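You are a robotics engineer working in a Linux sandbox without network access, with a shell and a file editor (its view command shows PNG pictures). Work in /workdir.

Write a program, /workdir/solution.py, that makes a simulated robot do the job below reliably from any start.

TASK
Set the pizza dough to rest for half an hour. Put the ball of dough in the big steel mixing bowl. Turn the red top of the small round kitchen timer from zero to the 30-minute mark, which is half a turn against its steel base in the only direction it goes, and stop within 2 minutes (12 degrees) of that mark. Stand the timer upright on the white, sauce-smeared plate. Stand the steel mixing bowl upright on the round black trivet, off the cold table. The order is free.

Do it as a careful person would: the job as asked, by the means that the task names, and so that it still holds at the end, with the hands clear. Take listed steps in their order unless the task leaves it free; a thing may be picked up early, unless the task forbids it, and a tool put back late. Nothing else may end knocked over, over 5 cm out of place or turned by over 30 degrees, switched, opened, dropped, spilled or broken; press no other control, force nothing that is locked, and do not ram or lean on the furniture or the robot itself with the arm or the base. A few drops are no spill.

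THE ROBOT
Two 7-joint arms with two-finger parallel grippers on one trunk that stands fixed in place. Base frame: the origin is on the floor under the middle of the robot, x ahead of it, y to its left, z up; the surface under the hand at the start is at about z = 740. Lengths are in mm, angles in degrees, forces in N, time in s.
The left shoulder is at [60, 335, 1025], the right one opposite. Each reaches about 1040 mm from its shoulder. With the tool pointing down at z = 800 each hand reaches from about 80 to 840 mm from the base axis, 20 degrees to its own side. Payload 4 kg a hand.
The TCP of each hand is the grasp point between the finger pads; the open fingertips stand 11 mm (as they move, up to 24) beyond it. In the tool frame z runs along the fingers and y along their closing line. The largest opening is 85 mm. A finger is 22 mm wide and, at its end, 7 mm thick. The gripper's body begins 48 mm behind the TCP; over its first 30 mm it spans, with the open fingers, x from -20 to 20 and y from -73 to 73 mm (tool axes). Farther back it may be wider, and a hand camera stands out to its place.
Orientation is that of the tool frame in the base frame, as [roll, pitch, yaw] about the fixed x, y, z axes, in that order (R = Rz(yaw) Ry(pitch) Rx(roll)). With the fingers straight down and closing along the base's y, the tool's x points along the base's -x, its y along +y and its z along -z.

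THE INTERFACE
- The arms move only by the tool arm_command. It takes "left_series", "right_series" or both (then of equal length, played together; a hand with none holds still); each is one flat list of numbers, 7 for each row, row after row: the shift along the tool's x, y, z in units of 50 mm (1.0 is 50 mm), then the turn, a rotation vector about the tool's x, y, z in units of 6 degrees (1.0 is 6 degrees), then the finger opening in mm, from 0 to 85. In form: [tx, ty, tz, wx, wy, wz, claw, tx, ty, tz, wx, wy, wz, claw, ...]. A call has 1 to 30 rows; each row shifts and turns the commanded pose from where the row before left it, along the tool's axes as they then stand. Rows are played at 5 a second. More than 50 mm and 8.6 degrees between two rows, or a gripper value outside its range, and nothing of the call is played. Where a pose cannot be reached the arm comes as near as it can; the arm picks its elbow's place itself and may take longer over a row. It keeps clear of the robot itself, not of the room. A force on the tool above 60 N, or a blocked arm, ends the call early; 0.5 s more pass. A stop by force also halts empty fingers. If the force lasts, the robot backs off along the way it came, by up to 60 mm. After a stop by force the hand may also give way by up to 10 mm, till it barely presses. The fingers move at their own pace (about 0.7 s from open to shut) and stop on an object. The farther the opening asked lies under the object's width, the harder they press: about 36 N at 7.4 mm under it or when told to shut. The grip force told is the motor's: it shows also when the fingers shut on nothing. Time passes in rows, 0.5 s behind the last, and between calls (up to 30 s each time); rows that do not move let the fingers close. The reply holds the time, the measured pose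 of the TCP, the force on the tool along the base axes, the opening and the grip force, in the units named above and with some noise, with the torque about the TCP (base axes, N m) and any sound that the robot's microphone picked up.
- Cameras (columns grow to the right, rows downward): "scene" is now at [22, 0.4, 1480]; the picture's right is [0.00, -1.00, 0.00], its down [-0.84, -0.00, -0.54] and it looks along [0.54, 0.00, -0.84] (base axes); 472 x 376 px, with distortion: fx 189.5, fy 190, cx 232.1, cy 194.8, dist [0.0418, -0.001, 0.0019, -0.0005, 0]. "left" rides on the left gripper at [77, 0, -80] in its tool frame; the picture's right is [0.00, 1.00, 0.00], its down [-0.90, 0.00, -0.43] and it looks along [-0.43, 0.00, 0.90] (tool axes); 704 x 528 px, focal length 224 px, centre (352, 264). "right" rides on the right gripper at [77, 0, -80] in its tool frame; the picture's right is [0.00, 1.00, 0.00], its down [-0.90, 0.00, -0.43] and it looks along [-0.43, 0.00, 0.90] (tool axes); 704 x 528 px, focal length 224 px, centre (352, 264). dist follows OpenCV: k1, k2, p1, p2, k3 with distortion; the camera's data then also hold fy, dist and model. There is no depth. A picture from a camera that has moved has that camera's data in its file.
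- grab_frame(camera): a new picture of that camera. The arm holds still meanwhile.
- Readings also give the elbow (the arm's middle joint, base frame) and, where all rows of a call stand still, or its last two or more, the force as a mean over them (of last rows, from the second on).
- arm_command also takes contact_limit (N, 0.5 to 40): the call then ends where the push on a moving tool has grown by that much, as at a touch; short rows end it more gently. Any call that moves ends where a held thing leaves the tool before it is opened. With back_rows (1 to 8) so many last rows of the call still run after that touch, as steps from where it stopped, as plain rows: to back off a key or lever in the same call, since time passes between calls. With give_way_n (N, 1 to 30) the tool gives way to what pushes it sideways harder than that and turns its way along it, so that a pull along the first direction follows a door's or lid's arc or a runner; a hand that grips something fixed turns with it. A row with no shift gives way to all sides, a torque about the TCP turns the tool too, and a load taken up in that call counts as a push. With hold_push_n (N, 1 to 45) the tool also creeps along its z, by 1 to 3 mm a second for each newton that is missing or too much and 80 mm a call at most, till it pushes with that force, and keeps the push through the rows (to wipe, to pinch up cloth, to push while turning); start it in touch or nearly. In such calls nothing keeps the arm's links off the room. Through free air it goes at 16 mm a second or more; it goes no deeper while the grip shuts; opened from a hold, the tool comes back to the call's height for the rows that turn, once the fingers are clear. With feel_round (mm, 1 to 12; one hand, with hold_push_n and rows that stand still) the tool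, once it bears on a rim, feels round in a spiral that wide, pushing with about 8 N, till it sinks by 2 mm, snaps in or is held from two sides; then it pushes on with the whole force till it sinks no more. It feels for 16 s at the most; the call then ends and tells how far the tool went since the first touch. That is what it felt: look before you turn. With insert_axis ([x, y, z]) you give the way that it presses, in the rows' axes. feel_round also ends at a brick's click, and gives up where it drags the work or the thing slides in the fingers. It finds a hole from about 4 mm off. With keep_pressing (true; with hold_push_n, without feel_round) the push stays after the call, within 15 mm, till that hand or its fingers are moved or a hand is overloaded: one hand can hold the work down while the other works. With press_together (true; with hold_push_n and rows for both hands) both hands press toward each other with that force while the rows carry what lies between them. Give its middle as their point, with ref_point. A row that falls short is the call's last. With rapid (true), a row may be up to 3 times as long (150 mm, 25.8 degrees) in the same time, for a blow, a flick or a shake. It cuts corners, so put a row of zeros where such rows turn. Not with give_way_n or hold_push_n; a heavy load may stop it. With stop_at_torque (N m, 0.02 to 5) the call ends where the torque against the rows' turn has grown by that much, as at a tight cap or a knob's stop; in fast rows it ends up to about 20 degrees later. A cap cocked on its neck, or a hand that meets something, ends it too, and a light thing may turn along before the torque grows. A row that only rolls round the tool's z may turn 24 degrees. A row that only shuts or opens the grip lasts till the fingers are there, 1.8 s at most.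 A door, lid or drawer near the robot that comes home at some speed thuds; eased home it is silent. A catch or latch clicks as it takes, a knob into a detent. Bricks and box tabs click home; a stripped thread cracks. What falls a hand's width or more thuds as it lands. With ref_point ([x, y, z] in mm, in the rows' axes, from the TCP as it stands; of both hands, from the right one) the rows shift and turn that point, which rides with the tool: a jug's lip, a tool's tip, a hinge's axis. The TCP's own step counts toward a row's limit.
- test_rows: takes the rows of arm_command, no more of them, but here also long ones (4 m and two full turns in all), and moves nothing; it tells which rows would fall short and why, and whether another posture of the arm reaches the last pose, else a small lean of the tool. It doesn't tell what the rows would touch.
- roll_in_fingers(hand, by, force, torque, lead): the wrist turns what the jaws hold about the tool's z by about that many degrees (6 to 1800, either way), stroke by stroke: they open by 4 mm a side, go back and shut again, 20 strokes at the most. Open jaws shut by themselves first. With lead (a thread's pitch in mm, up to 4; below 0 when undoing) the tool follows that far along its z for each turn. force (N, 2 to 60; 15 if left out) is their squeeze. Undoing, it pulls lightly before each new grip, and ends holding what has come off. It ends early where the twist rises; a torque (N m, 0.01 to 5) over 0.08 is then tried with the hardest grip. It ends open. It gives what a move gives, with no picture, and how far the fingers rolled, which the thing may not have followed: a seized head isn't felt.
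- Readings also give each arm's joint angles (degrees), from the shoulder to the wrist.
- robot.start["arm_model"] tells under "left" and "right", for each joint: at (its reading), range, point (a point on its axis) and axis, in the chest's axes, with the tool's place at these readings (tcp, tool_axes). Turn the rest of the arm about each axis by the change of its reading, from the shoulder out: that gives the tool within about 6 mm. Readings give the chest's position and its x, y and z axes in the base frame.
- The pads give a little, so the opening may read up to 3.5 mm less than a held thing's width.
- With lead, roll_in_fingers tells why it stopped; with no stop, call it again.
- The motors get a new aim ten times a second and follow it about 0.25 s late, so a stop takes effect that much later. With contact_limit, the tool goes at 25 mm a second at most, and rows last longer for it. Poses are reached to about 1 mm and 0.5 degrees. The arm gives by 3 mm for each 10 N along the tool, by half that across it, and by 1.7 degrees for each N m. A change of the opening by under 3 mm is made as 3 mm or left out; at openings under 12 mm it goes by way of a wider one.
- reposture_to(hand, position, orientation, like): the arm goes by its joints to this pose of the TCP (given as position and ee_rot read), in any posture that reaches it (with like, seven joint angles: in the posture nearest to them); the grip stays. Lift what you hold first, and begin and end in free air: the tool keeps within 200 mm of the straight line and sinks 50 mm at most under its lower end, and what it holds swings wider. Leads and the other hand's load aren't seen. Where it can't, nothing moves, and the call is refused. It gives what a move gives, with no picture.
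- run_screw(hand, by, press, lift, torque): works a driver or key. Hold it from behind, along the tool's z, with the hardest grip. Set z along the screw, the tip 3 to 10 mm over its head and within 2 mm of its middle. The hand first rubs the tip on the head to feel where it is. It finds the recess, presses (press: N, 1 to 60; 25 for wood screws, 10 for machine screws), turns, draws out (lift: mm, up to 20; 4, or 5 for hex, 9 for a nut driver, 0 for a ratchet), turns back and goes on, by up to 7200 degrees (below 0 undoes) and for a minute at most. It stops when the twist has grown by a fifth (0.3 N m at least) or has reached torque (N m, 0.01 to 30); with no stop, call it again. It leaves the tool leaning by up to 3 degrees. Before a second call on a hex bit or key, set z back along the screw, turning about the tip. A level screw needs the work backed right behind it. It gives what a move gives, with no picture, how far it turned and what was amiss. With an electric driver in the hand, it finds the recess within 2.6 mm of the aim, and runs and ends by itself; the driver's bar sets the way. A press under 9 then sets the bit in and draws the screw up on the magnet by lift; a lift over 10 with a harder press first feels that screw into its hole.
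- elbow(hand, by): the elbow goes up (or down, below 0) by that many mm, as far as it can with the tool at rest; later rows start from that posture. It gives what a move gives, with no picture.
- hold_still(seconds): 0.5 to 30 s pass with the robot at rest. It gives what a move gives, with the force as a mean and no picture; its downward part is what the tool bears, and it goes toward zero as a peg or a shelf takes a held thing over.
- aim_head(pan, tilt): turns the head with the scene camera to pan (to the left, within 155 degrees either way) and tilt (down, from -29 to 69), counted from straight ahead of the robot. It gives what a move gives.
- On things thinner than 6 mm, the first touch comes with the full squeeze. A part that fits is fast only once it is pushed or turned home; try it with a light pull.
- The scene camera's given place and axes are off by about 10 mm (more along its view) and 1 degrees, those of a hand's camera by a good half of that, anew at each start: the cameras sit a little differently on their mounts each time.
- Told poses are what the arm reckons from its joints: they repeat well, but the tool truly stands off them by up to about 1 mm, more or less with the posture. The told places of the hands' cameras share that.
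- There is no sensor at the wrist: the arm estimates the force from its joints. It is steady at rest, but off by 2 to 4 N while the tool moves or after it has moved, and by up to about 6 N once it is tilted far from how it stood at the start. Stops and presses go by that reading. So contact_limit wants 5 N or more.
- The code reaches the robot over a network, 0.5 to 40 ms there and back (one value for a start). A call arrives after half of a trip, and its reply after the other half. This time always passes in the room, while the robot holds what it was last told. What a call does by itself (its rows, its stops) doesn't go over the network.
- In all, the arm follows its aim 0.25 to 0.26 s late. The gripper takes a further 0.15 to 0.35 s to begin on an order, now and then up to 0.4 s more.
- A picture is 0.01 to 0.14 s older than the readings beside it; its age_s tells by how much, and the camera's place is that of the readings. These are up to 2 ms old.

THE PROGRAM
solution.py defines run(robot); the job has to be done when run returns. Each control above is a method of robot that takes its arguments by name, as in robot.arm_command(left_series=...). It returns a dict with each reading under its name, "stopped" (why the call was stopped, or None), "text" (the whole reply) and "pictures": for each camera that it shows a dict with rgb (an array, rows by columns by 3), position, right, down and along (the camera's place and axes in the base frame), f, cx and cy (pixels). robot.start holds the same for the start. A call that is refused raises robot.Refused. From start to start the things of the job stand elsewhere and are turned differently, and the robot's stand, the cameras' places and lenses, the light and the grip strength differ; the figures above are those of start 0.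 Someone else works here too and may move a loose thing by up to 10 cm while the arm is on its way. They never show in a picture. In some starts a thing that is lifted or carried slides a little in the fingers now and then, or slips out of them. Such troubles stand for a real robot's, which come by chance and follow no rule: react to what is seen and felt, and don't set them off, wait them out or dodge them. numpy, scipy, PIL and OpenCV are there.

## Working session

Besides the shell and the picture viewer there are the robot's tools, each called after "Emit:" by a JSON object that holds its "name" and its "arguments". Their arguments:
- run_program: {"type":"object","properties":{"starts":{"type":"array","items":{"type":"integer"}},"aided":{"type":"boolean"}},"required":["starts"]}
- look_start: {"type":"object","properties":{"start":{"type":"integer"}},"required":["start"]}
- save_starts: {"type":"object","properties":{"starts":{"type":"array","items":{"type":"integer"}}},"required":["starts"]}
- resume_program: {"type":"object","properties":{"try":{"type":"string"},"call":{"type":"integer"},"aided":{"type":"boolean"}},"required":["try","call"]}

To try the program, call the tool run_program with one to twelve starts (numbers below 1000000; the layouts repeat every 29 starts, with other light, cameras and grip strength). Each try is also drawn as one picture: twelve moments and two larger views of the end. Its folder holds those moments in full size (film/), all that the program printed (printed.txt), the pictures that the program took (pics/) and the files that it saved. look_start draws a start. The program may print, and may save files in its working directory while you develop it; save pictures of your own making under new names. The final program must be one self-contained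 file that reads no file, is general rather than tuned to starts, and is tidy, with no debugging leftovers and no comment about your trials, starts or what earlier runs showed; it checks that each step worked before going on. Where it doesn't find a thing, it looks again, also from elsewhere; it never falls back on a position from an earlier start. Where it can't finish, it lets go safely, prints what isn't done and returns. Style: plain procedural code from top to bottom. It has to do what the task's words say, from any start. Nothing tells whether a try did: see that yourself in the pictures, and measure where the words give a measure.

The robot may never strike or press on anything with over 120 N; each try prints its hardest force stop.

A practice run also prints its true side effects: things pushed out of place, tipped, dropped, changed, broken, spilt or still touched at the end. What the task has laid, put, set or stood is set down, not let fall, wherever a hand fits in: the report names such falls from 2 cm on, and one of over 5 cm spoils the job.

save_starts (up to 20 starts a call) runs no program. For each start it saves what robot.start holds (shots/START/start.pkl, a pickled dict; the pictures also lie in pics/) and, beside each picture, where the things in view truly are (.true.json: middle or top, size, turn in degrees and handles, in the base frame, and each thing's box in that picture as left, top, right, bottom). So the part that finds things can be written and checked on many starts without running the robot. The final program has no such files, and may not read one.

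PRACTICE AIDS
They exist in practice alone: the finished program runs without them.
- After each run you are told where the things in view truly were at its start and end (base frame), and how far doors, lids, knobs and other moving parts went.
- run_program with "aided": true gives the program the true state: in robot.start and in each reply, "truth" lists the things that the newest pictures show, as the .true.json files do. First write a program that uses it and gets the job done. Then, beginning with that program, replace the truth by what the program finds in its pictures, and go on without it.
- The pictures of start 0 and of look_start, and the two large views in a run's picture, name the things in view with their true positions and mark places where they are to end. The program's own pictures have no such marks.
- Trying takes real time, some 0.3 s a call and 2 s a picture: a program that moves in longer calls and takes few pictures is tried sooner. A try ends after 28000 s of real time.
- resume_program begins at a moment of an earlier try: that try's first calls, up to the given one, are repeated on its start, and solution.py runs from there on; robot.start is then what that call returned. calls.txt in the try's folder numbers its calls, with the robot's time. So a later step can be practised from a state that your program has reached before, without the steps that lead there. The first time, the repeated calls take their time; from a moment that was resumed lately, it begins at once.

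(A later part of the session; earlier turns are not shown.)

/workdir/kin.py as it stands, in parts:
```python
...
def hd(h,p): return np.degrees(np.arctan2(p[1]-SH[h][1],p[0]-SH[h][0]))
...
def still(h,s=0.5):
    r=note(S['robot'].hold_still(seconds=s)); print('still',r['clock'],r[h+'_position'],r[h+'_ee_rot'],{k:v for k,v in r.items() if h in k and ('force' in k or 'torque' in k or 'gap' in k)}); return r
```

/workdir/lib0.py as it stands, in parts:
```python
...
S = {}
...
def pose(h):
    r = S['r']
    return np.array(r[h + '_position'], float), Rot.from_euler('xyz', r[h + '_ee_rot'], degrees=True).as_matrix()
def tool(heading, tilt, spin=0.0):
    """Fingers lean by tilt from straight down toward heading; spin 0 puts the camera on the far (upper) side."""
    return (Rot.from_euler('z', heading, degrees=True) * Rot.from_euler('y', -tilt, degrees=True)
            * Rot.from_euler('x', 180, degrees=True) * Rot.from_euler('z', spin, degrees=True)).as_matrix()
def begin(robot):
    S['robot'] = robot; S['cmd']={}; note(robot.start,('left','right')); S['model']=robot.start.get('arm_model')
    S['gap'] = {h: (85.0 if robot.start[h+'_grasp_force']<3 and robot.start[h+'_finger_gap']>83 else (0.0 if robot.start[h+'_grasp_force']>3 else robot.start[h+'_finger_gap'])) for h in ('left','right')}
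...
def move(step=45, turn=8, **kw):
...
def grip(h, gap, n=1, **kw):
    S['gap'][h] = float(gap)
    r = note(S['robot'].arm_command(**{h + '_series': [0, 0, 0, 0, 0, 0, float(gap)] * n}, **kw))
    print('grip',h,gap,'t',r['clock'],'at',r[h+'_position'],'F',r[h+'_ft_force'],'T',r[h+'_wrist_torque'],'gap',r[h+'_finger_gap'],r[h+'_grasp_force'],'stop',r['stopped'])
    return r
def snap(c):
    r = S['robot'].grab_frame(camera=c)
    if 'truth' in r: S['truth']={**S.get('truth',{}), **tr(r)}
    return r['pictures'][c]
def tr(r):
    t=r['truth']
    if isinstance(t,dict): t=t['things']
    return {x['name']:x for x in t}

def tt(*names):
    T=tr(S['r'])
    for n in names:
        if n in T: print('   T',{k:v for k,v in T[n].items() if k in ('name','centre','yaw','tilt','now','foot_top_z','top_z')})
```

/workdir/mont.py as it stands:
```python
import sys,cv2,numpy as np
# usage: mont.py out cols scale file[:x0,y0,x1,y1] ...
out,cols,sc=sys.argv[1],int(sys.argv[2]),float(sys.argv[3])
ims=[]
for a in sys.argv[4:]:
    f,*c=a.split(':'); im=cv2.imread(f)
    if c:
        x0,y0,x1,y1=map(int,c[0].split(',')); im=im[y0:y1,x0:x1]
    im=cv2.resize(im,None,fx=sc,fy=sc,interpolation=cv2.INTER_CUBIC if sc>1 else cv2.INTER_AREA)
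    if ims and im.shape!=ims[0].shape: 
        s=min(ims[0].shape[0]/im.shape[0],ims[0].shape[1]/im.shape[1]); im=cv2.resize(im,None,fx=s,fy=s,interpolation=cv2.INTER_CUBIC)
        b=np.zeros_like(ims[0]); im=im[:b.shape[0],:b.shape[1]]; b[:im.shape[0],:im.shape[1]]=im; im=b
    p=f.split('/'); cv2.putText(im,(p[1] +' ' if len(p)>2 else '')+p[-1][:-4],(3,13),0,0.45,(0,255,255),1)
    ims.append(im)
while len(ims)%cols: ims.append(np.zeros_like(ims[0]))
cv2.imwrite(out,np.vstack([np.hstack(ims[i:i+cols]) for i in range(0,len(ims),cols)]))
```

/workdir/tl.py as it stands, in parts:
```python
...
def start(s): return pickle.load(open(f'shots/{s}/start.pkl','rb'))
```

View /workdir/pics/a.png

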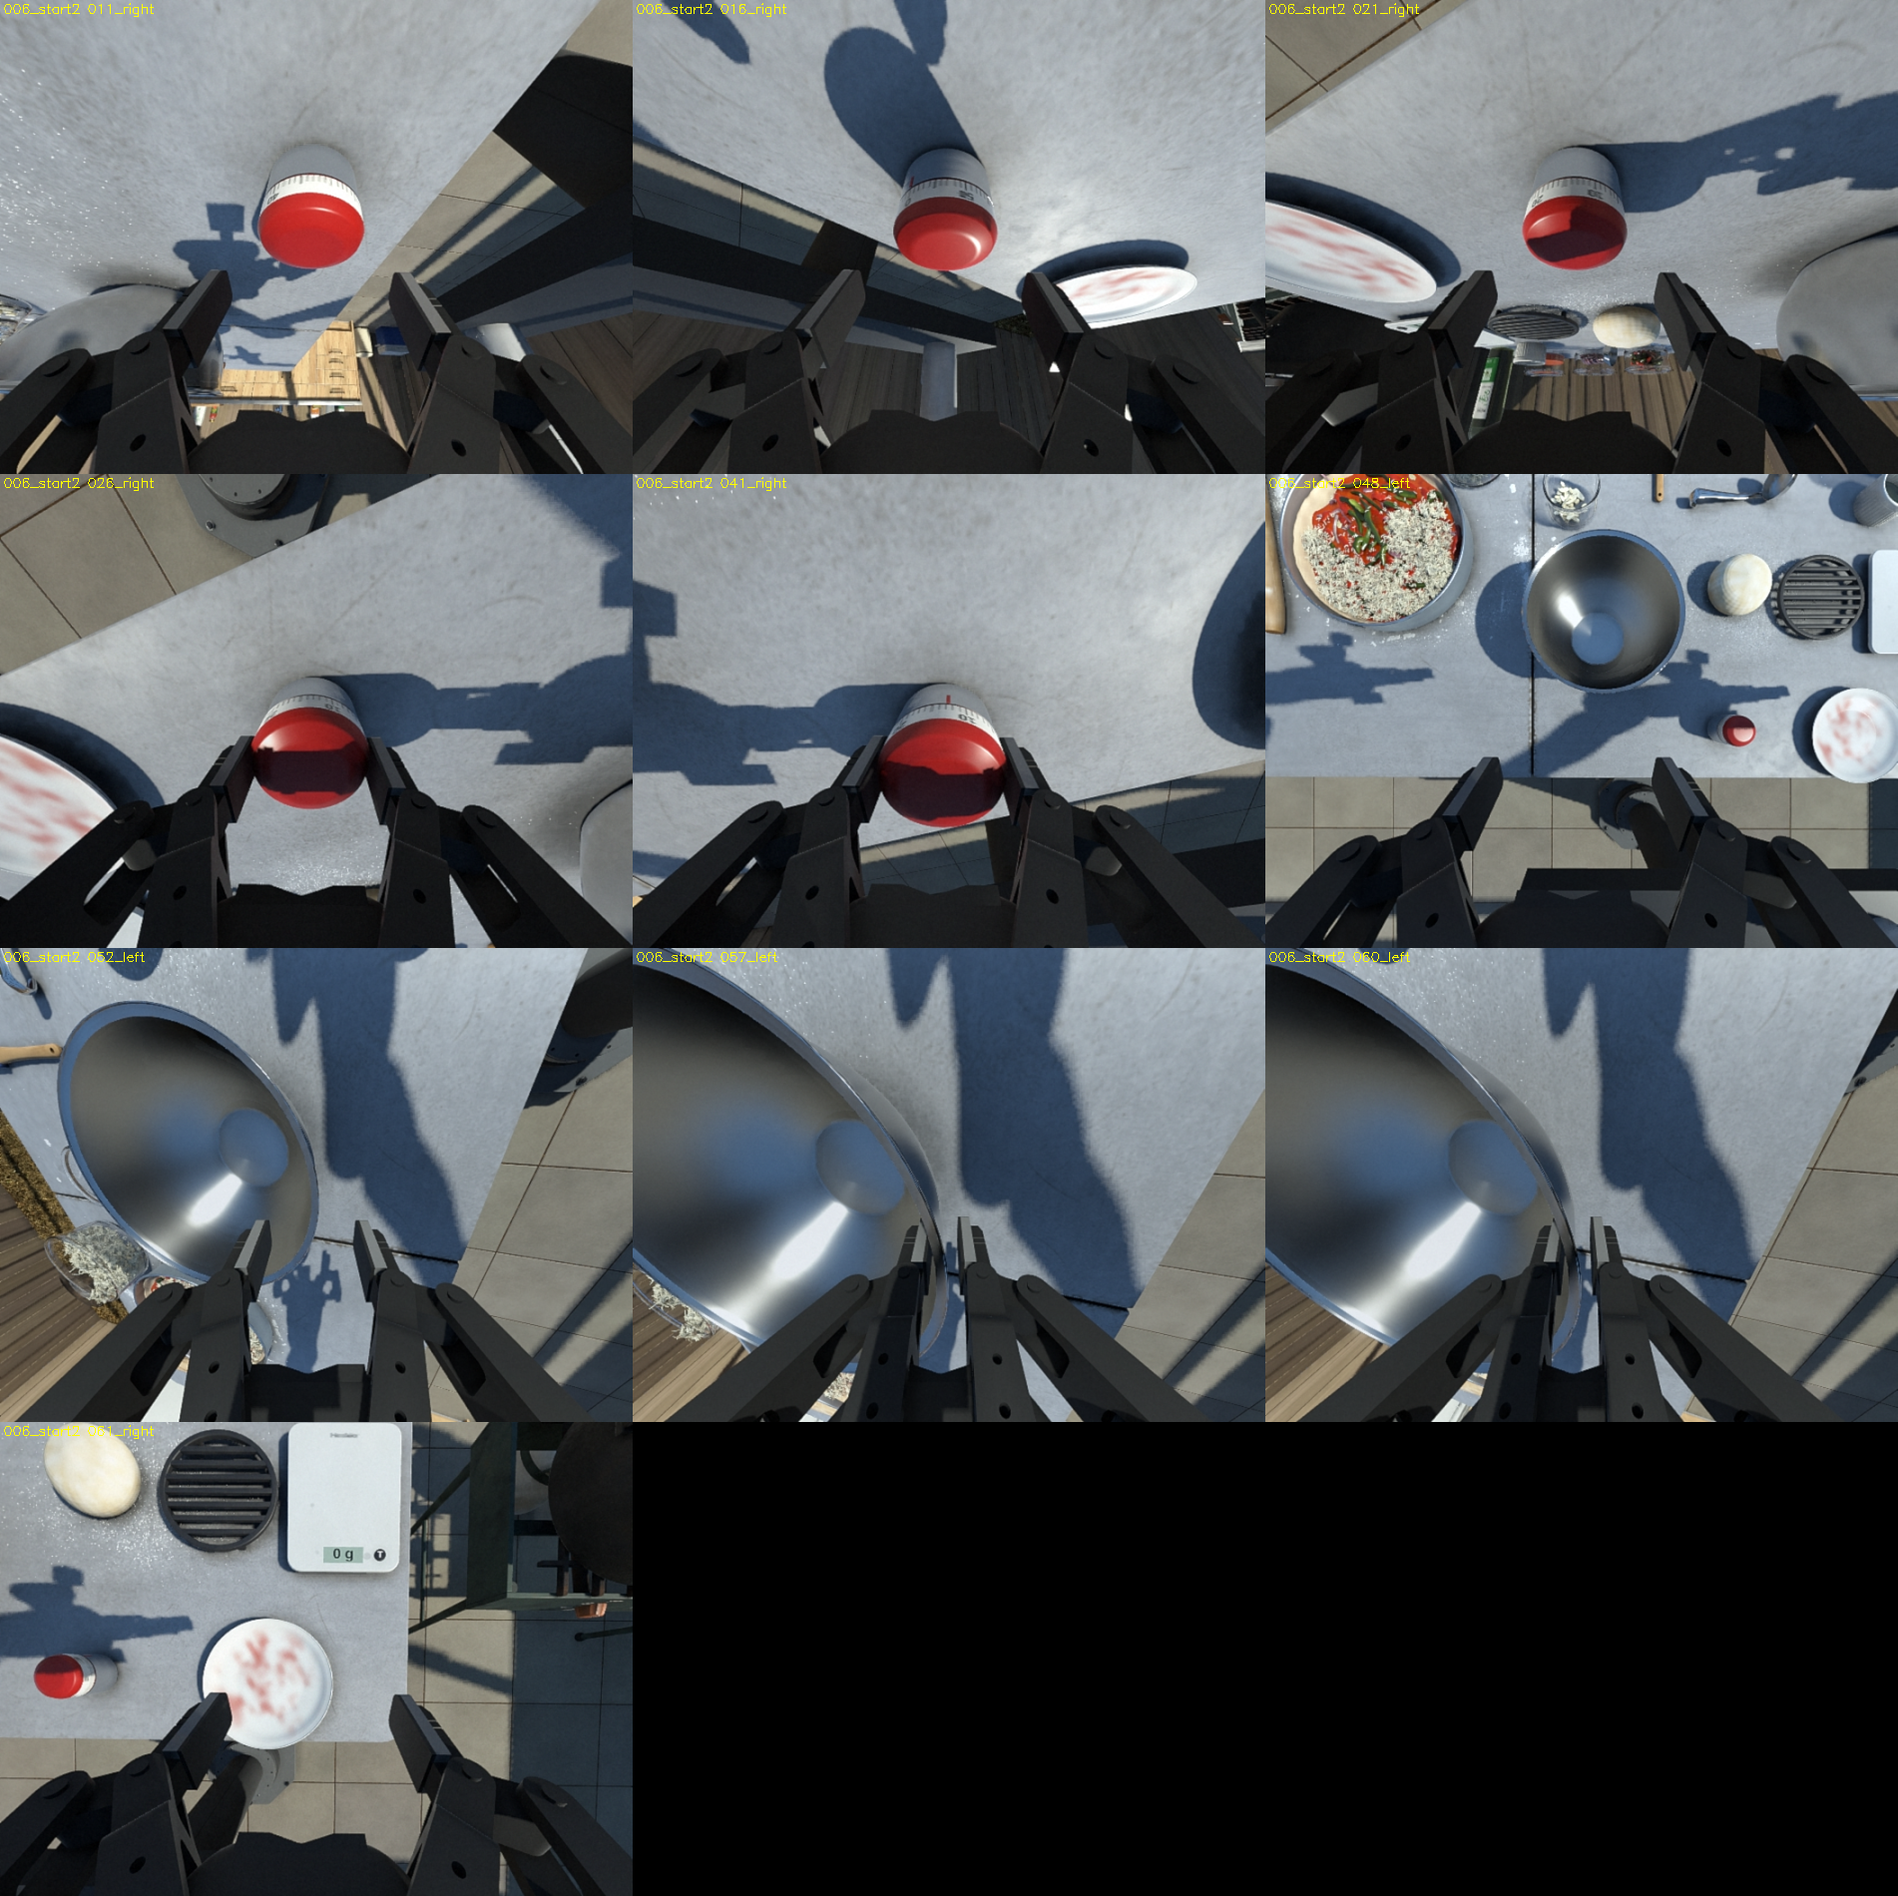

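```bash
cd /workdir; cat > e5.py <<'E'
def rimpose(c,z,az,side,lean,tau,r=121):
    rad=np.array([np.cos(np.radians(az)),np.sin(np.radians(az)),0])
    H=az-side*90
    R=Rot.from_euler('z',H,degrees=True).as_matrix()@Rot.from_euler('x',-side*tau,degrees=True).as_matrix()@tool(0,lean)
    return np.array([c[0],c[1],z])+r*rad,R
def run(robot):
    begin(robot)
    move(left=([480,300,1080],tool(-90,0)),right=([480,-300,1080],tool(90,0))); snap('left'); snap('right')
    move(left=([480,280,1080],tool(0,30)),right=([480,-280,1080],tool(0,30))); snap('left'); snap('right'); snap('scene')
    t=np.array(S['truth']['kitchen timer']['centre']); pl=np.array(S['truth']['side plate']['centre'])
    move(right=([t[0],t[1],860],tool(40,0))); snap('right')
    t=np.array(S['truth']['kitchen timer']['centre'])
    move(right=([t[0],t[1],830],None))
    move(right=([t[0],t[1],785],None),contact_limit=8)
    grip('right',0)
    move(right=([t[0],t[1],820],None),step=15)
    snap('right');pl=np.array(S['truth']['side plate']['centre'])
    move(right=([pl[0],pl[1],820],None),step=25)
    move(right=([pl[0],pl[1],785],None),contact_limit=6); tt('kitchen timer')
    for k in range(4):
        move(right=(S['cmd']['right'][0]-[0,0,1.5],None))
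    still('right',2)
    move(right=(S['cmd']['right'][0]+[0,0,6],None))
    grip('right',85); tt('kitchen timer')
    t=np.array(tr(S['r'])['kitchen timer']['centre']); p=np.array([t[0],t[1],t[2]+39])
    move(right=(p+[0,0,25],tool(100,0)))
    move(right=(p,None))
    grip('right',0); snap('right'); tt('dial','kitchen timer')
    grip('right',0,5,hold_push_n=18)
    move(right=(p,tool(10,0)),turn=6,hold_push_n=18); tt('dial','kitchen timer')
    move(right=(p,tool(-80,0)),turn=6,hold_push_n=18); tt('dial','kitchen timer','side plate'); snap('right')
    still('right',1)
    grip('right',85); tt('dial','kitchen timer')
    still('right',2)
    move(right=(p+[0,0,45],None))
    S['cmd']['right']=pose('right')
    move(right=([520,-280,1000],tool(0,25)))
    snap('left')
    b=np.array(S['truth']['steel mixing bowl']['centre'])
    S['gap']={'left':60,'right':60}
    def both(c,z,back=0,**kw):
        tg={}
        for h,s in (('left',1),('right',-1)):
            g,R=rimpose(c,z,90*s,s,40,22); tg[h]=(g-R[:,2]*back,R)
        move(**tg,**kw); tt('steel mixing bowl')
    both(b,940); snap('left'); snap('right'); b=np.array(S['truth']['steel mixing bowl']['centre'])
    both(b,852,70)
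    both(b,852,contact_limit=8)
    S['gap']={'left':0,'right':0}
    both(b,852)
    both(b,852+70,step=10); snap('left'); snap('right'); snap('scene')
    v=np.array(S['truth']['trivet']['centre'])
    both(v,852+70,step=20); snap('left'); snap('right'); snap('scene')
    both(v,852+10,contact_limit=6)
    S['gap']={'left':60,'right':60}
    both(v,852+18)
    both(v,852+18,70)
E
cat lib0.py kin.py e5.py > solution.py
```

```text
(no output)
```

Emit:
{"name": "run_program", "arguments": {"starts": [26], "aided": true}}

```text
start 26: the program ran to its end; ended at 74 s after 54 calls; force stops 0; side effects: none; picture: runs/007_start26/film.png
truly, at the start (base frame, mm): dough ball middle [870.0, -50.0, 765.0]; steel mixing bowl middle [793.0, 287.0, 802.0], turned 64.0 degrees; dial middle [566.0, 47.0, 788.0], turned to 0.0 degrees (shut 0.0, open 355.0); kitchen timer middle [566.0, 47.0, 757.0], turned -108.0 degrees; side plate middle [580.0, -232.0, 750.0], turned -9.0 degrees; trivet middle [808.0, -222.0, 749.0], turned 83.0 degrees
truly, at the end (base frame, mm): dough ball middle [870.0, -50.0, 765.0]; steel mixing bowl middle [809.0, -220.0, 820.0], turned 63.0 degrees; dial middle [584.0, -235.0, 794.0], turned to 142.9 degrees (shut 0.0, open 355.0); kitchen timer middle [584.0, -235.0, 763.0], turned -141.0 degrees; side plate middle [580.0, -232.0, 750.0], turned -9.0 degrees; trivet middle [808.0, -222.0, 749.0], turned 83.0 degrees; kitchen scale middle [840.0, -420.0, 749.0], turned -90.0 degrees; kitchen scale tare button middle [754.0, -475.0, 759.0], slid to -0.0 (shut 0.0, open 2.0); olive oil bottle middle [1070.0, -475.0, 884.0], turned -80.0 degrees; oil ramekin middle [1055.0, -360.0, 763.0], turned -90.0 degrees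; lid middle [1070.0, -475.0, 1021.0], turned -80.0 degrees; sauce ladle middle [1070.0, -50.0, 770.0], turned -82.0 degrees
truly, parts that move: dial turns from 0 (shut) to 355 (open) degrees: 0 at the start, 0 to 146.1 on the way, 142.9 at the end; kitchen scale tare button slides from 0 (shut) to 2 (open) mm: -0 at the start, -0 to -0 on the way, -0 at the end
t_top_z': [737.0, 869.0]}
move left t 62.5 at [795.5 411.7 922.5] err [2.5 3.7 0.5] 1.8 F [-2.4, 2.0, -2.8] T [0.69, -0.66, 0.79] gap 19.2 32.1 J [-28.0, 47.4, -20.8, 78.3, -29.9, 23.7, 34.1]
move right t 62.5 at [795.  162.  917.2] err [ 2.  -4.  -4.8] 1.6 F [-1.0, -0.6, 0.0] T [-1.01, 0.26, -0.03] gap 17.6 32.7 J [38.0, 62.0, 2.3, 43.1, 15.6, 33.2, -55.4]
   T {'name': 'steel mixing bowl', 'centre': [795.0, 288.0, 873.0], 'yaw': 63.0, 'tilt': 1, 'foot_top_z': [806.0, 939.0]}
move left t 68.3 at [808.4 -97.8 917.9] err [ 0.4  3.2 -4.1] 2.2 F [-1.1, 1.6, -2.7] T [0.6, -0.27, 1.02] gap 18.4 32.6 J [43.6, 59.5, 30.0, 52.9, -30.2, 29.9, -25.5]
move right t 68.3 at [ 809.2 -347.1  916.9] err [ 1.2 -4.1 -5.1] 1.6 F [-4.3, -1.9, -1.4] T [-0.85, -0.37, 0.38] gap 18.0 32.5 J [-31.8, 53.3, -41.9, 78.2, 21.8, 19.0, -10.5]
   T {'name': 'steel mixing bowl', 'centre': [809.0, -222.0, 870.0], 'yaw': 63.0, 'tilt': 1, 'foot_top_z': [803.0, 938.0]}
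   >> ["stopped in row 2 (left hand): the force on the tool changed by as much as was asked; the commanded pose now lies on the row's line, as far along as the tool got"]
move left t 71.4 at [808.3 -98.  869.2] err [0.3 3.  7.2] 2.9 F [-3.9, -2.4, -1.0] T [0.47, -0.51, 0.83] gap 18.0 32.6 J [43.8, 62.9, 29.1, 54.5, -31.0, 25.1, -25.2]
move right t 71.4 at [ 809.  -347.2  867.7] err [ 1.  -4.2  5.7] 2.9 F [-3.9, 2.7, -0.7] T [-0.97, -0.19, -0.21] gap 17.2 33.2 J [-29.4, 56.0, -37.4, 80.5, 22.7, 12.7, -10.5]
   T {'name': 'steel mixing bowl', 'centre': [809.0, -222.0, 822.0], 'yaw': 63.0, 'tilt': 1, 'foot_top_z': [755.0, 888.0]}
move left t 72.8 at [ 808.5 -100.9  870.2] err [0.5 0.1 0.2] 1.0 F [-4.5, 2.0, -1.3] T [-0.33, -0.62, 0.09] gap 60.4 0.2 J [40.5, 61.2, 22.0, 57.9, -32.6, 19.4, -18.6]
move right t 72.8 at [ 808.6 -343.   870.6] err [0.6 0.  0.6] 1.6 F [-0.7, 0.1, 0.5] T [0.07, -0.08, 0.01] gap 60.0 0.2 J [-32.6, 58.2, -42.2, 79.7, 21.4, 14.2, -9.1]
   T {'name': 'steel mixing bowl', 'centre': [809.0, -220.0, 820.0], 'yaw': 63.0, 'tilt': 0, 'foot_top_z': [758.0, 883.0]}
move left t 73.8 at [763.3 -79.7 919.2] err [ 0.3  1.2 -0.5] 1.1 F [-2.0, 0.8, -3.7] T [-0.2, -0.52, 0.17] gap 60.4 0.1 J [42.3, 51.0, 20.8, 70.7, -31.6, 16.6, -16.4]
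move right t 73.8 at [ 763.3 -364.7  919.9] err [ 0.3 -1.6  0.2] 1.6 F [-0.2, 0.4, 2.3] T [-0.24, 0.1, -0.06] gap 60.0 0.0 J [-40.1, 51.3, -46.8, 87.0, 19.8, 16.0, -8.0]
   T {'name': 'steel mixing bowl', 'centre': [809.0, -220.0, 820.0], 'yaw': 63.0, 'tilt': 0, 'foot_top_z': [758.0, 883.0]}
```

```bash
cd /workdir; D=$(ls -d runs/* | tail -1); echo $D; head -n 52 $D/printed.txt | sed 's/ T \[[^]]*\]//' | sed '7,44s/ J \[.*//' ; python3 mont.py pics/a.png 3 0.7 $(ls $D/pics/*.png | tail -n 6)
```

```text
runs/007_start26
move left t 3.1 at [ 480.   300.7 1079.7] err [ 0.   0.7 -0.3] 0.3 F [-1.6, -1.7, -0.5] gap 85.2 0.1 J [-4.3, 15.7, -10.8, 82.1, 2.6, 82.6, 83.3]
move right t 3.1 at [ 479.8 -300.  1079.7] err [-0.2  0.  -0.3] 0.4 F [-0.4, 0.3, 1.2] gap 85.2 0.1 J [-5.6, 15.8, -12.7, 82.1, 3.2, 82.6, 82.7]
move left t 6.1 at [ 480.3  279.8 1079.7] err [ 0.3 -0.2 -0.3] 0.1 F [-4.4, 2.4, -1.9] gap 85.2 0.1 J [-1.6, -3.7, -11.1, 111.6, 6.1, 42.6, -13.0]
move right t 6.1 at [ 480.3 -279.2 1079.5] err [ 0.3  0.8 -0.5] 0.3 F [-0.4, 0.3, 0.8] gap 85.2 0.1 J [-3.3, -3.7, -12.5, 111.6, 5.4, 42.5, -12.5]
move right t 8.4 at [566.3  47.5 859.3] err [ 0.3  0.5 -0.7] 0.3 F [-0.4, 0.3, 0.3] gap 85.2 0.3 J [26.1, 56.2, -27.0, 55.8, 23.4, 72.9, -9.3]
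move right t 9.3 at [565.6  46.5 829.3] err [-0.4 -0.5 -0.7] 0.2 F [-1.0, -1.0, -0.5] gap 85.2 0.0 J [25.9, 57.8, -26.4, 58.3, 23.8, 68.8, -9.9]
move right t 11.6 at [565.8  46.9 784.1] err [-0.2 -0.1 -0.9] 0.2 F [-0.2, -0.4, 1.4] gap 85.2 0.1
grip right 0 t 13.4 at [565.9, 47.0, 784.6] F [0.1, -0.5, 1.4] gap 61.6 32.5 stop None
move right t 14.6 at [566.   46.2 820. ] err [ 0.  -0.8  0. ] 0.2 F [-0.9, -0.4, 0.5] gap 61.6 32.2
move right t 17.5 at [ 580.  -232.6  819.7] err [ 0.  -0.6 -0.3] 0.1 F [-1.3, 0.4, -1.1] gap 61.6 32.7
   >> ["stopped in row 1 (right hand): the force on the tool changed by as much as was asked; the commanded pose now lies on the row's line, as far along as the tool got"]
move right t 19.6 at [ 580.5 -232.7  790.7] err [ 0.5 -0.7  5.7] 0.2 F [-0.5, 0.0, 0.6] gap 61.6 32.1
   T {'name': 'kitchen timer', 'centre': [580.0, -233.0, 763.0], 'yaw': -108.0, 'tilt': 0, 'foot_top_z': [746.0, 781.0]}
move right t 20.4 at [ 580.5 -232.6  790.7] err [0.  0.1 1.5] 0.0 F [-1.1, 0.0, 3.5] gap 61.6 32.4
move right t 21.1 at [ 580.6 -232.6  790.7] err [0.1 0.1 3. ] 0.0 F [1.1, 0.0, 3.4] gap 61.6 33.4
move right t 21.8 at [ 580.8 -232.5  790.7] err [0.3 0.2 4.5] 0.1 F [0.2, -0.9, 7.3] gap 61.6 32.4
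move right t 22.5 at [ 581.3 -232.2  790.4] err [0.8 0.5 5.7] 0.3 F [-1.6, 0.8, 10.6] gap 61.6 32.0
still 25.0 [581.7, -232.1, 790.7] [179.9, -0.3, 39.9] {'right_ft_force': [0.3, 1.6, 10.7], 'right_mean force': [0.95, 0.2, 8.93], 'right_wrist_torque': [-0.05, -0.01, -0.09], 'right_finger_gap': 61.6, 'right_grasp_force': 32.4}
move right t 25.7 at [ 579.9 -233.2  790.5] err [-0.6 -0.5 -0.2] 0.2 F [1.0, 1.1, 0.2] gap 61.6 32.4
grip right 85 t 27.0 at [579.9, -233.2, 790.5] F [0.8, 0.6, 0.1] gap 85.2 0.1 stop None
   T {'name': 'kitchen timer', 'centre': [580.0, -233.0, 763.0], 'yaw': -109.0, 'tilt': 0, 'foot_top_z': [746.0, 781.0]}
move right t 29.1 at [ 579.6 -233.8  826.5] err [-0.4 -0.8 -0.5] 0.2 F [0.0, -0.6, 1.4] gap 85.2 0.0
move right t 29.8 at [ 579.4 -232.6  801.5] err [-0.6  0.4 -0.5] 0.2 F [-1.2, -0.5, 0.7] gap 85.2 0.0
grip right 0 t 31.7 at [579.3, -232.8, 801.6] F [-1.2, -0.2, 0.6] gap 61.2 32.6 stop None
   T {'name': 'dial', 'centre': [579.0, -233.0, 794.0], 'now': 0.1}
   T {'name': 'kitchen timer', 'centre': [579.0, -233.0, 763.0], 'yaw': -108.0, 'tilt': 0, 'foot_top_z': [746.0, 781.0]}
grip right 0 t 33.2 at [579.7, -232.4, 801.2] F [-2.0, -1.9, 15.9] gap 61.2 33.1 stop None
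move right t 36.7 at [ 583.6 -231.7  800.5] err [ 3.6  1.3 -1.5] 0.9 F [1.5, 1.5, 17.7] gap 61.2 32.6
   T {'name': 'dial', 'centre': [583.0, -232.0, 794.0], 'now': 73.1}
   T {'name': 'kitchen timer', 'centre': [583.0, -232.0, 763.0], 'yaw': -125.0, 'tilt': 0, 'foot_top_z': [746.0, 781.0]}
move right t 40.4 at [ 584.6 -234.9  799.9] err [ 4.6 -1.9 -2.1] 0.8 F [2.1, -2.6, 18.7] gap 61.2 32.8
   T {'name': 'dial', 'centre': [585.0, -235.0, 794.0], 'now': 146.1}
   T {'name': 'kitchen timer', 'centre': [585.0, -235.0, 763.0], 'yaw': -141.0, 'tilt': 0, 'foot_top_z': [746.0, 781.0]}
   T {'name': 'side plate', 'centre': [580.0, -232.0, 750.0], 'yaw': -9.0, 'tilt': 0, 'foot_top_z': [740.0, 760.0]}
still 42.0 [584.6, -234.9, 799.7] [-179.4, -0.1, -79.8] {'right_ft_force': [0.9, -2.6, 19.4], 'right_mean force': [1.54, -2.97, 19.62], 'right_wrist_torque': [-0.08, -0.23, 0.05], 'right_finger_gap': 61.2, 'right_grasp_force': 32.7}
grip right 85 t 44.1 at [584.2, -235.0, 799.6] F [-0.1, 0.9, 1.7] gap 85.2 0.0 stop None
   T {'name': 'dial', 'centre': [584.0, -235.0, 794.0], 'now': 145.8}
   T {'name': 'kitchen timer', 'centre': [584.0, -235.0, 763.0], 'yaw': -141.0, 'tilt': 0, 'foot_top_z': [746.0, 781.0]}
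still 46.6 [584.2, -235.0, 799.7] [-179.4, -0.1, -79.8] {'right_ft_force': [-0.2, 0.9, 1.6], 'right_mean force': [-0.14, 0.86, 1.7], 'right_wrist_torque': [-0.1, -0.01, -0.02], 'right_finger_gap': 85.2, 'right_grasp_force': 0.0}
move right t 47.3 at [ 579.3 -232.8  833.9] err [ -0.7   0.2 -13.1] 0.4 F [0.7, -0.2, 1.6] gap 85.2 0.0
move right t 50.0 at [ 520.5 -280.7  999.1] err [ 0.5 -0.7 -0.9] 0.3 F [-0.3, 0.9, 0.4] gap 85.2 0.1
move left t 53.7 at [793.6 408.  940. ] err [0.6 0.  0. ] 0.3 F [-5.4, 0.3, -0.6] gap 60.4 0.0
move right t 53.7 at [795.8 162.7 939.6] err [ 2.8 -3.3 -0.4] 0.4 F [0.8, 1.8, 1.9] gap 60.4 0.1
   T {'name': 'steel mixing bowl', 'centre': [793.0, 287.0, 802.0], 'yaw': 64.0, 'tilt': 0, 'foot_top_z': [740.0, 865.0]}
move left t 55.4 at [748.9 427.6 902.5] err [ 0.9 -0.5  0.8] 0.4 F [-4.1, 0.2, -1.8] gap 60.4 0.2 J [-37.7, 47.4, -29.2, 87.2, -31.9, 19.6, 42.9]
move right t 55.4 at [750.2 144.5 900.8] err [ 2.2 -1.4 -0.9] 0.4 F [-0.7, 1.4, 0.8] gap 60.4 0.1 J [40.6, 55.2, 5.8, 62.1, 17.2, 20.4, -61.5]
   T {'name': 'steel mixing bowl', 'centre': [793.0, 287.0, 802.0], 'yaw': 64.0, 'tilt': 0, 'foot_top_z': [740.0, 865.0]}
move left t 58.9 at [794.  407.3 851.8] err [ 1.  -0.7 -0.2] 0.4 F [-6.3, 1.2, -1.5] gap 60.4 0.1 J [-31.9, 55.4, -27.2, 80.4, -31.1, 16.7, 42.1]
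move right t 58.9 at [794.9 164.6 851.1] err [ 1.9 -1.4 -0.9] 0.4 F [-1.0, 2.2, 1.7] gap 60.4 0.0 J [38.4, 65.9, 3.9, 47.5, 16.1, 23.9, -58.9]
   T {'name': 'steel mixing bowl', 'centre': [793.0, 287.0, 802.0], 'yaw': 64.0, 'tilt': 0, 'foot_top_z': [740.0, 865.0]}
move left t 60.6 at [794.4 411.8 852.3] err [1.4 3.8 0.3] 1.6 F [-2.0, 2.8, -2.5] gap 19.2 32.8 J [-31.0, 54.6, -25.9, 80.9, -31.1, 15.5, 41.1]
move right t 60.6 at [794.1 162.3 848.5] err [ 1.1 -3.7 -3.5] 1.3 F [-2.5, -1.0, 1.6] gap 17.6 33.0 J [38.8, 66.1, 4.4, 47.0, 16.5, 25.2, -58.8]
```

View /workdir/pics/a.png

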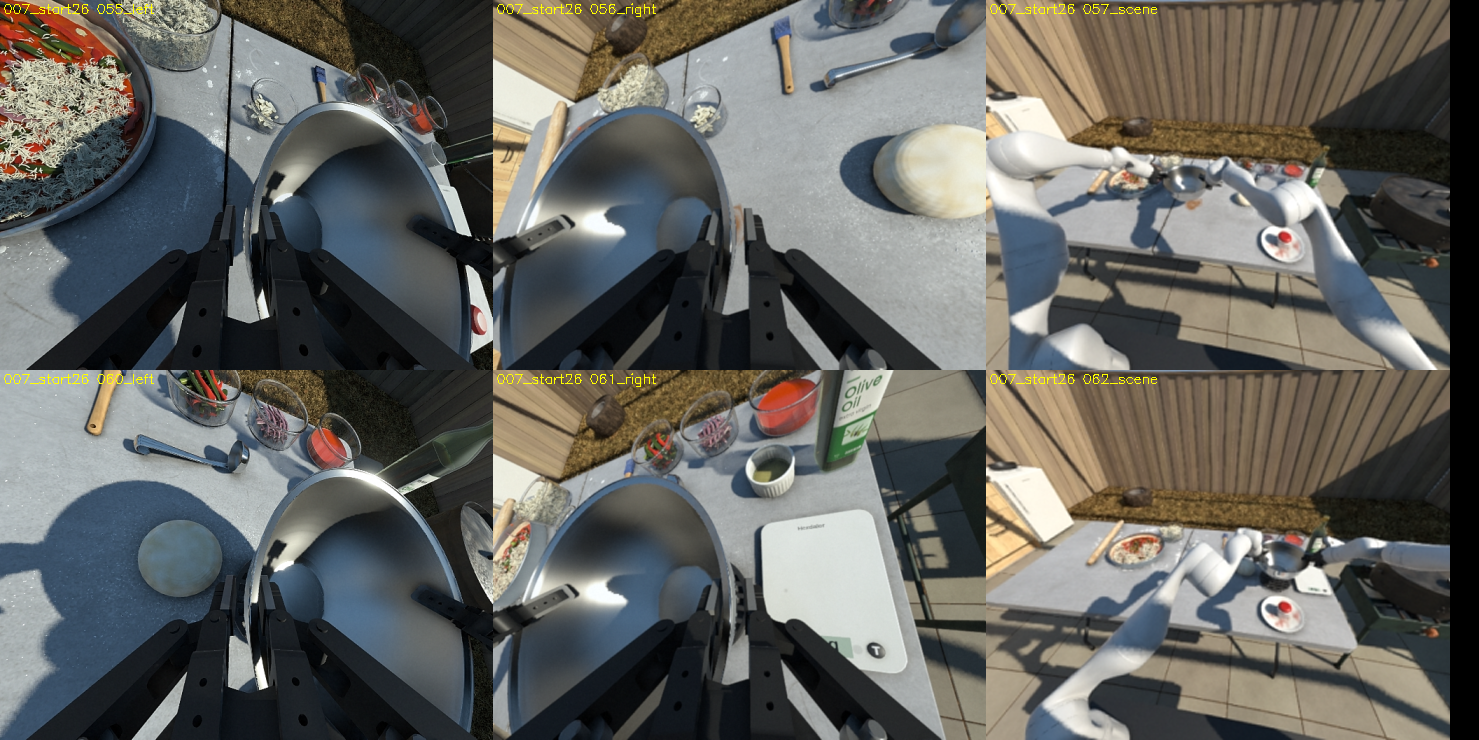

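```bash
cd /workdir; cat > e6.py <<'E'
LOG=[]
def shot(c,tag):
    p=snap(c); LOG.append(dict(tag=tag,cam=c,pic=p,truth=dict(S['truth']),pose=pose(c) if c!='scene' else None)); return p
def dial():
    T=tr(S['r']); return T['dial']['now'],T['kitchen timer']['yaw']
def trial(p,H,by,speed,f,tag):
    a=dial()
    move(right=(p,tool(H-by,0)),turn=speed,hold_push_n=f); b=dial()
    print('RES',tag,'by',by,'speed',speed,'f',round(f,1),'F',S['r']['right_ft_force'],'dial',round(b[0]-a[0],1),'z',round(S['r']['right_position'][2]-p[2],1),'grip',S['r']['right_grasp_force'])
    return H-by
def run(robot):
    begin(robot); S['truth']=tr(robot.start)
    for c in ('left','right'): LOG.append(dict(tag='start',cam=c,pic=robot.start['pictures'][c],truth=dict(S['truth']),pose=pose(c)))
    C=lambda n: np.array(S['truth'][n]['centre'])
    move(left=([500,300,1060],tool(-90,0)),right=([500,-300,1060],tool(90,0))); shot('left','mid'); shot('right','mid')
    move(left=([480,260,1080],tool(0,30)),right=([480,-260,1080],tool(0,30))); shot('left','survey'); shot('right','survey'); shot('scene','survey')
    b=C('steel mixing bowl'); v=C('trivet')
    move(left=([b[0]-110,b[1],980],tool(0,30)),right=([v[0]-90,v[1],900],tool(0,30))); shot('left','bowl'); shot('right','trivet')
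    d=C('dough ball'); R=tool(hd('left',d),36); pl=C('side plate')
    move(left=(d-R[:,2]*120,R),right=([pl[0]-60,pl[1],900],tool(0,25))); shot('left','dough'); shot('right','plate')
    move(left=([500,330,1050],tool(0,30)))
    t=C('kitchen timer')
    move(right=([t[0],t[1],860],tool(40,0))); shot('right','timer')
    t=C('kitchen timer')
    move(right=([t[0],t[1],835],None)); shot('right','timer')
    t=C('kitchen timer'); p=np.array([t[0],t[1],796])
    move(right=([t[0],t[1],835],None))
    move(right=(p,None),contact_limit=8)
    grip('right',0)
    grip('right',0,5,hold_push_n=18)
    H=trial(p,40,30,2,18,'table')
    H=trial(p,H,30,6,18,'table')
    move(right=([t[0],t[1],845],None),step=15); S['cmd']['right']=pose('right')
    move(right=([pl[0],pl[1],832],None),step=25)
    shot('right','carry');pl=C('side plate')
    move(right=([pl[0],pl[1],832],None),step=25)
    move(right=([pl[0],pl[1],790],None),contact_limit=6); tt('kitchen timer')
    grip('right',85)
    t=np.array(tr(S['r'])['kitchen timer']['centre']); p=np.array([t[0],t[1],t[2]+39])
    for H in (-120,-60,0,60,120,170):
        move(right=(p,tool(H,0))); shot('right','scan')
    move(right=(p,tool(100,0)))
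    grip('right',0); shot('right','held')
    grip('right',0,5,hold_push_n=18)
    H=trial(p,100,30,1,18,'plate')
    H=trial(p,H,30,2,18,'plate')
    H=trial(p,H,30,6,18,'plate')
    f=0.75*S['r']['right_grasp_force']
    grip('right',0,5,hold_push_n=f)
    H=trial(p,H,30,3,f,'plate')
    grip('right',85)
    move(right=(p+[0,0,60],None)); S['cmd']['right']=pose('right')
    shot('right','timer2')
    move(right=([480,-260,1080],tool(0,30))); shot('right','survey2')
    pickle.dump(LOG,open('log.pkl','wb'))
    print('.'*3000)
E
cat lib0.py kin.py e6.py > solution.py; sed -i "s/print('.'\*3000)/print(' '*3000)/" solution.py
```

```text
(no output)
```

Emit:
{"name": "run_program", "arguments": {"starts": [1,5,7,9,12,16,24,27], "aided": true}}

```text
start 1: the program ran to its end; ended at 80 s after 56 calls; force stops 0; side effects: none; picture: runs/008_start1/film.png
truly, at the start (base frame, mm): dough ball middle [820.0, 0.0, 765.0]; steel mixing bowl middle [681.0, 279.0, 802.0], turned 67.0 degrees; dial middle [607.0, -45.0, 788.0], turned to 0.0 degrees (shut 0.0, open 355.0); kitchen timer middle [607.0, -45.0, 757.0], turned 24.0 degrees; side plate middle [561.0, -339.0, 750.0], turned 90.0 degrees; trivet middle [842.0, -161.0, 749.0], turned 6.0 degrees
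truly, at the end (base frame, mm): dough ball middle [820.0, 0.0, 765.0]; steel mixing bowl middle [681.0, 279.0, 802.0], turned 67.0 degrees; dial middle [566.0, -339.0, 794.0], turned to 84.0 degrees (shut 0.0, open 355.0); kitchen timer middle [566.0, -339.0, 763.0], turned -70.0 degrees; side plate middle [561.0, -339.0, 750.0], turned 90.0 degrees; trivet middle [842.0, -161.0, 749.0], turned 6.0 degrees; kitchen scale tare button middle [704.0, -425.0, 759.0], slid to -0.0 (shut 0.0, open 2.0)
truly, parts that move: dial turns from 0 (shut) to 355 (open) degrees: 0 at the start, 0 to 84.5 on the way, 84 at the end; kitchen scale tare button slides from 0 (shut) to 2 (open) mm: -0 at the start, -0 to -0 on the way, -0 at the end

start 5: the program ran to its end; ended at 78 s after 56 calls; force stops 0; side effects: none; picture: runs/008_start5/film.png
truly, at the start (base frame, mm): dough ball middle [770.0, -50.0, 765.0]; steel mixing bowl middle [719.0, 242.0, 802.0], turned 174.0 degrees; dial middle [594.0, -18.0, 788.0], turned to 0.0 degrees (shut 0.0, open 355.0); kitchen timer middle [594.0, -18.0, 757.0], turned 135.0 degrees; side plate middle [440.0, -364.0, 750.0], turned 84.0 degrees; trivet middle [750.0, -230.0, 749.0], turned -90.0 degrees
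truly, at the end (base frame, mm): dough ball middle [770.0, -50.0, 765.0]; steel mixing bowl middle [719.0, 242.0, 802.0], turned 174.0 degrees; dial middle [531.0, -96.0, 788.0], turned to 105.6 degrees (shut 0.0, open 355.0); kitchen timer middle [531.0, -96.0, 757.0], turned 115.0 degrees; side plate middle [440.0, -364.0, 750.0], turned 84.0 degrees; trivet middle [750.0, -230.0, 749.0], turned -90.0 degrees; kitchen scale tare button middle [654.0, -475.0, 759.0], slid to -0.0 (shut 0.0, open 2.0); kitchen scale middle [740.0, -420.0, 749.0], turned -90.0 degrees
truly, parts that move: dial turns from 0 (shut) to 355 (open) degrees: 0 at the start, 0 to 106.3 on the way, 105.6 at the end; kitchen scale tare button slides from 0 (shut) to 2 (open) mm: -0 at the start, -0 to -0 on the way, -0 at the end

start 7: the program ran to its end; ended at 77 s after 56 calls; force stops 0; side effects: none; picture: runs/008_start7/film.png
truly, at the start (base frame, mm): dough ball middle [820.0, 0.0, 765.0]; steel mixing bowl middle [768.0, 270.0, 802.0], turned 97.0 degrees; dial middle [463.0, 103.0, 788.0], turned to 0.0 degrees (shut 0.0, open 355.0); kitchen timer middle [463.0, 103.0, 757.0], turned -108.0 degrees; side plate middle [497.0, -208.0, 750.0], turned -96.0 degrees; trivet middle [789.0, -174.0, 749.0], turned 5.0 degrees
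truly, at the end (base frame, mm): dough ball middle [820.0, 0.0, 765.0]; steel mixing bowl middle [768.0, 270.0, 802.0], turned 97.0 degrees; dial middle [498.0, -208.0, 794.0], turned to 161.2 degrees (shut 0.0, open 355.0); kitchen timer middle [498.0, -208.0, 763.0], turned -122.0 degrees; side plate middle [497.0, -208.0, 750.0], turned -96.0 degrees; trivet middle [789.0, -174.0, 749.0], turned 5.0 degrees; kitchen scale tare button middle [704.0, -425.0, 759.0], slid to -0.0 (shut 0.0, open 2.0)
truly, parts that move: dial turns from 0 (shut) to 355 (open) degrees: 0 at the start, 0 to 161.7 on the way, 161.2 at the end; kitchen scale tare button slides from 0 (shut) to 2 (open) mm: -0 at the start, -0 to -0 on the way, -0 at the end

start 9: the program ran to its end; ended at 76 s after 56 calls; force stops 0; side effects: none; picture: runs/008_start9/film.png
truly, at the start (base frame, mm): dough ball middle [820.0, -50.0, 765.0]; steel mixing bowl middle [748.0, 209.0, 802.0], turned 176.0 degrees; dial middle [521.0, 29.0, 788.0], turned to 0.0 degrees (shut 0.0, open 355.0); kitchen timer middle [521.0, 29.0, 757.0], turned -66.0 degrees; side plate middle [508.0, -254.0, 750.0], turned -129.0 degrees; trivet middle [800.0, -230.0, 749.0], turned -90.0 degrees; kitchen scale tare button middle [704.0, -475.0, 759.0], slid to -0.0 (shut 0.0, open 2.0)
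truly, at the end (base frame, mm): dough ball middle [820.0, -50.0, 765.0]; steel mixing bowl middle [838.0, 209.0, 802.0], turned 176.0 degrees; dial middle [516.0, -208.0, 794.0], turned to 139.8 degrees (shut 0.0, open 355.0); kitchen timer middle [516.0, -208.0, 763.0], turned -99.0 degrees; side plate middle [507.0, -248.0, 750.0], turned -132.0 degrees; trivet middle [800.0, -230.0, 749.0], turned -90.0 degrees; kitchen scale tare button middle [704.0, -475.0, 759.0], slid to -0.0 (shut 0.0, open 2.0)
truly, parts that move: dial turns from 0 (shut) to 355 (open) degrees: 0 at the start, 0 to 140.4 on the way, 139.8 at the end; kitchen scale tare button slides from 0 (shut) to 2 (open) mm: -0 at the start, -0 to -0 on the way, -0 at the end

start 12: the program ran to its end; ended at 65 s after 56 calls; force stops 0; side effects: timer tipped; timer on the floor; timer was dropped, not set down; picture: runs/008_start12/film.png
truly, at the start (base frame, mm): dough ball middle [870.0, 50.0, 765.0]; steel mixing bowl middle [764.0, 311.0, 802.0], turned 72.0 degrees; dial middle [513.0, 212.0, 788.0], turned to 0.0 degrees (shut 0.0, open 355.0); kitchen timer middle [513.0, 212.0, 757.0], turned -91.0 degrees; side plate middle [620.0, 25.0, 750.0], turned 174.0 degrees; trivet middle [850.0, -130.0, 749.0], turned -90.0 degrees
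truly, at the end (base frame, mm): dough ball middle [870.0, 50.0, 765.0]; steel mixing bowl middle [764.0, 311.0, 802.0], turned 72.0 degrees; dial middle [466.0, 247.0, 31.0], turned to 1.0 degrees (shut 0.0, open 355.0); kitchen timer middle [496.0, 248.0, 31.0], turned -88.0 degrees; side plate middle [646.0, 86.0, 750.0], turned 176.0 degrees; trivet middle [850.0, -130.0, 749.0], turned -90.0 degrees
truly, parts that move: dial turns from 0 (shut) to 355 (open) degrees: 0 at the start, 0 to 2.6 on the way, 1 at the end

start 16: the program ran to its end; ended at 78 s after 56 calls; force stops 0; side effects: none; picture: runs/008_start16/film.png
truly, at the start (base frame, mm): dough ball middle [820.0, 0.0, 765.0]; steel mixing bowl middle [737.0, 281.0, 802.0], turned -144.0 degrees; dial middle [597.0, -128.0, 788.0], turned to 0.0 degrees (shut 0.0, open 355.0); kitchen timer middle [597.0, -128.0, 757.0], turned 154.0 degrees; side plate middle [531.0, -330.0, 750.0], turned 154.0 degrees; trivet middle [800.0, -180.0, 749.0], turned -90.0 degrees
truly, at the end (base frame, mm): dough ball middle [820.0, 0.0, 765.0]; steel mixing bowl middle [737.0, 281.0, 802.0], turned -144.0 degrees; dial middle [535.0, -329.0, 794.0], turned to 83.5 degrees (shut 0.0, open 355.0); kitchen timer middle [535.0, -329.0, 763.0], turned 64.0 degrees; side plate middle [531.0, -330.0, 750.0], turned 154.0 degrees; trivet middle [800.0, -180.0, 749.0], turned -90.0 degrees; kitchen scale tare button middle [704.0, -425.0, 759.0], slid to -0.0 (shut 0.0, open 2.0)
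truly, parts that move: dial turns from 0 (shut) to 355 (open) degrees: 0 at the start, 0 to 84 on the way, 83.5 at the end; kitchen scale tare button slides from 0 (shut) to 2 (open) mm: -0 at the start, -0 to -0 on the way, -0 at the end

start 24: the program ran to its end; ended at 79 s after 56 calls; force stops 0; side effects: none; picture: runs/008_start24/film.png
truly, at the start (base frame, mm): dough ball middle [770.0, 0.0, 765.0]; steel mixing bowl middle [747.0, 199.0, 802.0], turned 0.0 degrees; dial middle [510.0, 113.0, 788.0], turned to 0.0 degrees (shut 0.0, open 355.0); kitchen timer middle [510.0, 113.0, 757.0], turned -146.0 degrees; side plate middle [470.0, -268.0, 750.0], turned -118.0 degrees; trivet middle [750.0, -180.0, 749.0], turned -90.0 degrees
truly, at the end (base frame, mm): dough ball middle [770.0, 0.0, 765.0]; steel mixing bowl middle [743.0, 196.0, 802.0], turned -17.0 degrees; dial middle [467.0, -278.0, 794.0], turned to 156.1 degrees (shut 0.0, open 355.0); kitchen timer middle [467.0, -278.0, 763.0], turned -163.0 degrees; side plate middle [470.0, -268.0, 750.0], turned -118.0 degrees; trivet middle [750.0, -180.0, 749.0], turned -90.0 degrees; kitchen scale tare button middle [654.0, -425.0, 759.0], slid to -0.0 (shut 0.0, open 2.0); kitchen scale middle [740.0, -370.0, 749.0], turned -90.0 degrees
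truly, parts that move: dial turns from 0 (shut) to 355 (open) degrees: 0 at the start, 0 to 156.7 on the way, 156.1 at the end; kitchen scale tare button slides from 0 (shut) to 2 (open) mm: -0 at the start, -0 to -0 on the way, -0 at the end

start 27: the program ran to its end; ended at 80 s after 56 calls; force stops 0; side effects: none; picture: runs/008_start27/film.png
truly, at the start (base frame, mm): dough ball middle [770.0, 0.0, 765.0]; steel mixing bowl middle [679.0, 272.0, 802.0], turned -109.0 degrees; dial middle [416.0, 45.0, 788.0], turned to 0.0 degrees (shut 0.0, open 355.0); kitchen timer middle [416.0, 45.0, 757.0], turned 173.0 degrees; side plate middle [474.0, -361.0, 750.0], turned 114.0 degrees; trivet middle [750.0, -180.0, 749.0], turned -90.0 degrees
truly, at the end (base frame, mm): dough ball middle [770.0, 0.0, 765.0]; steel mixing bowl middle [679.0, 272.0, 802.0], turned -109.0 degrees; dial middle [486.0, -354.0, 794.0], turned to 72.1 degrees (shut 0.0, open 355.0); kitchen timer middle [486.0, -354.0, 763.0], turned 71.0 degrees; side plate middle [474.0, -361.0, 750.0], turned 114.0 degrees; trivet middle [750.0, -180.0, 749.0], turned -90.0 degrees; kitchen scale tare button middle [654.0, -425.0, 759.0], slid to -0.0 (shut 0.0, open 2.0); kitchen scale middle [740.0, -370.0, 749.0], turned -90.0 degrees
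truly, parts that move: dial turns from 0 (shut) to 355 (open) degrees: 0 at the start, 0 to 72.7 on the way, 72.1 at the end; kitchen scale tare button slides from 0 (shut) to 2 (open) mm: -0 at the start, -0 to -0 on the way, -0 at the end
```

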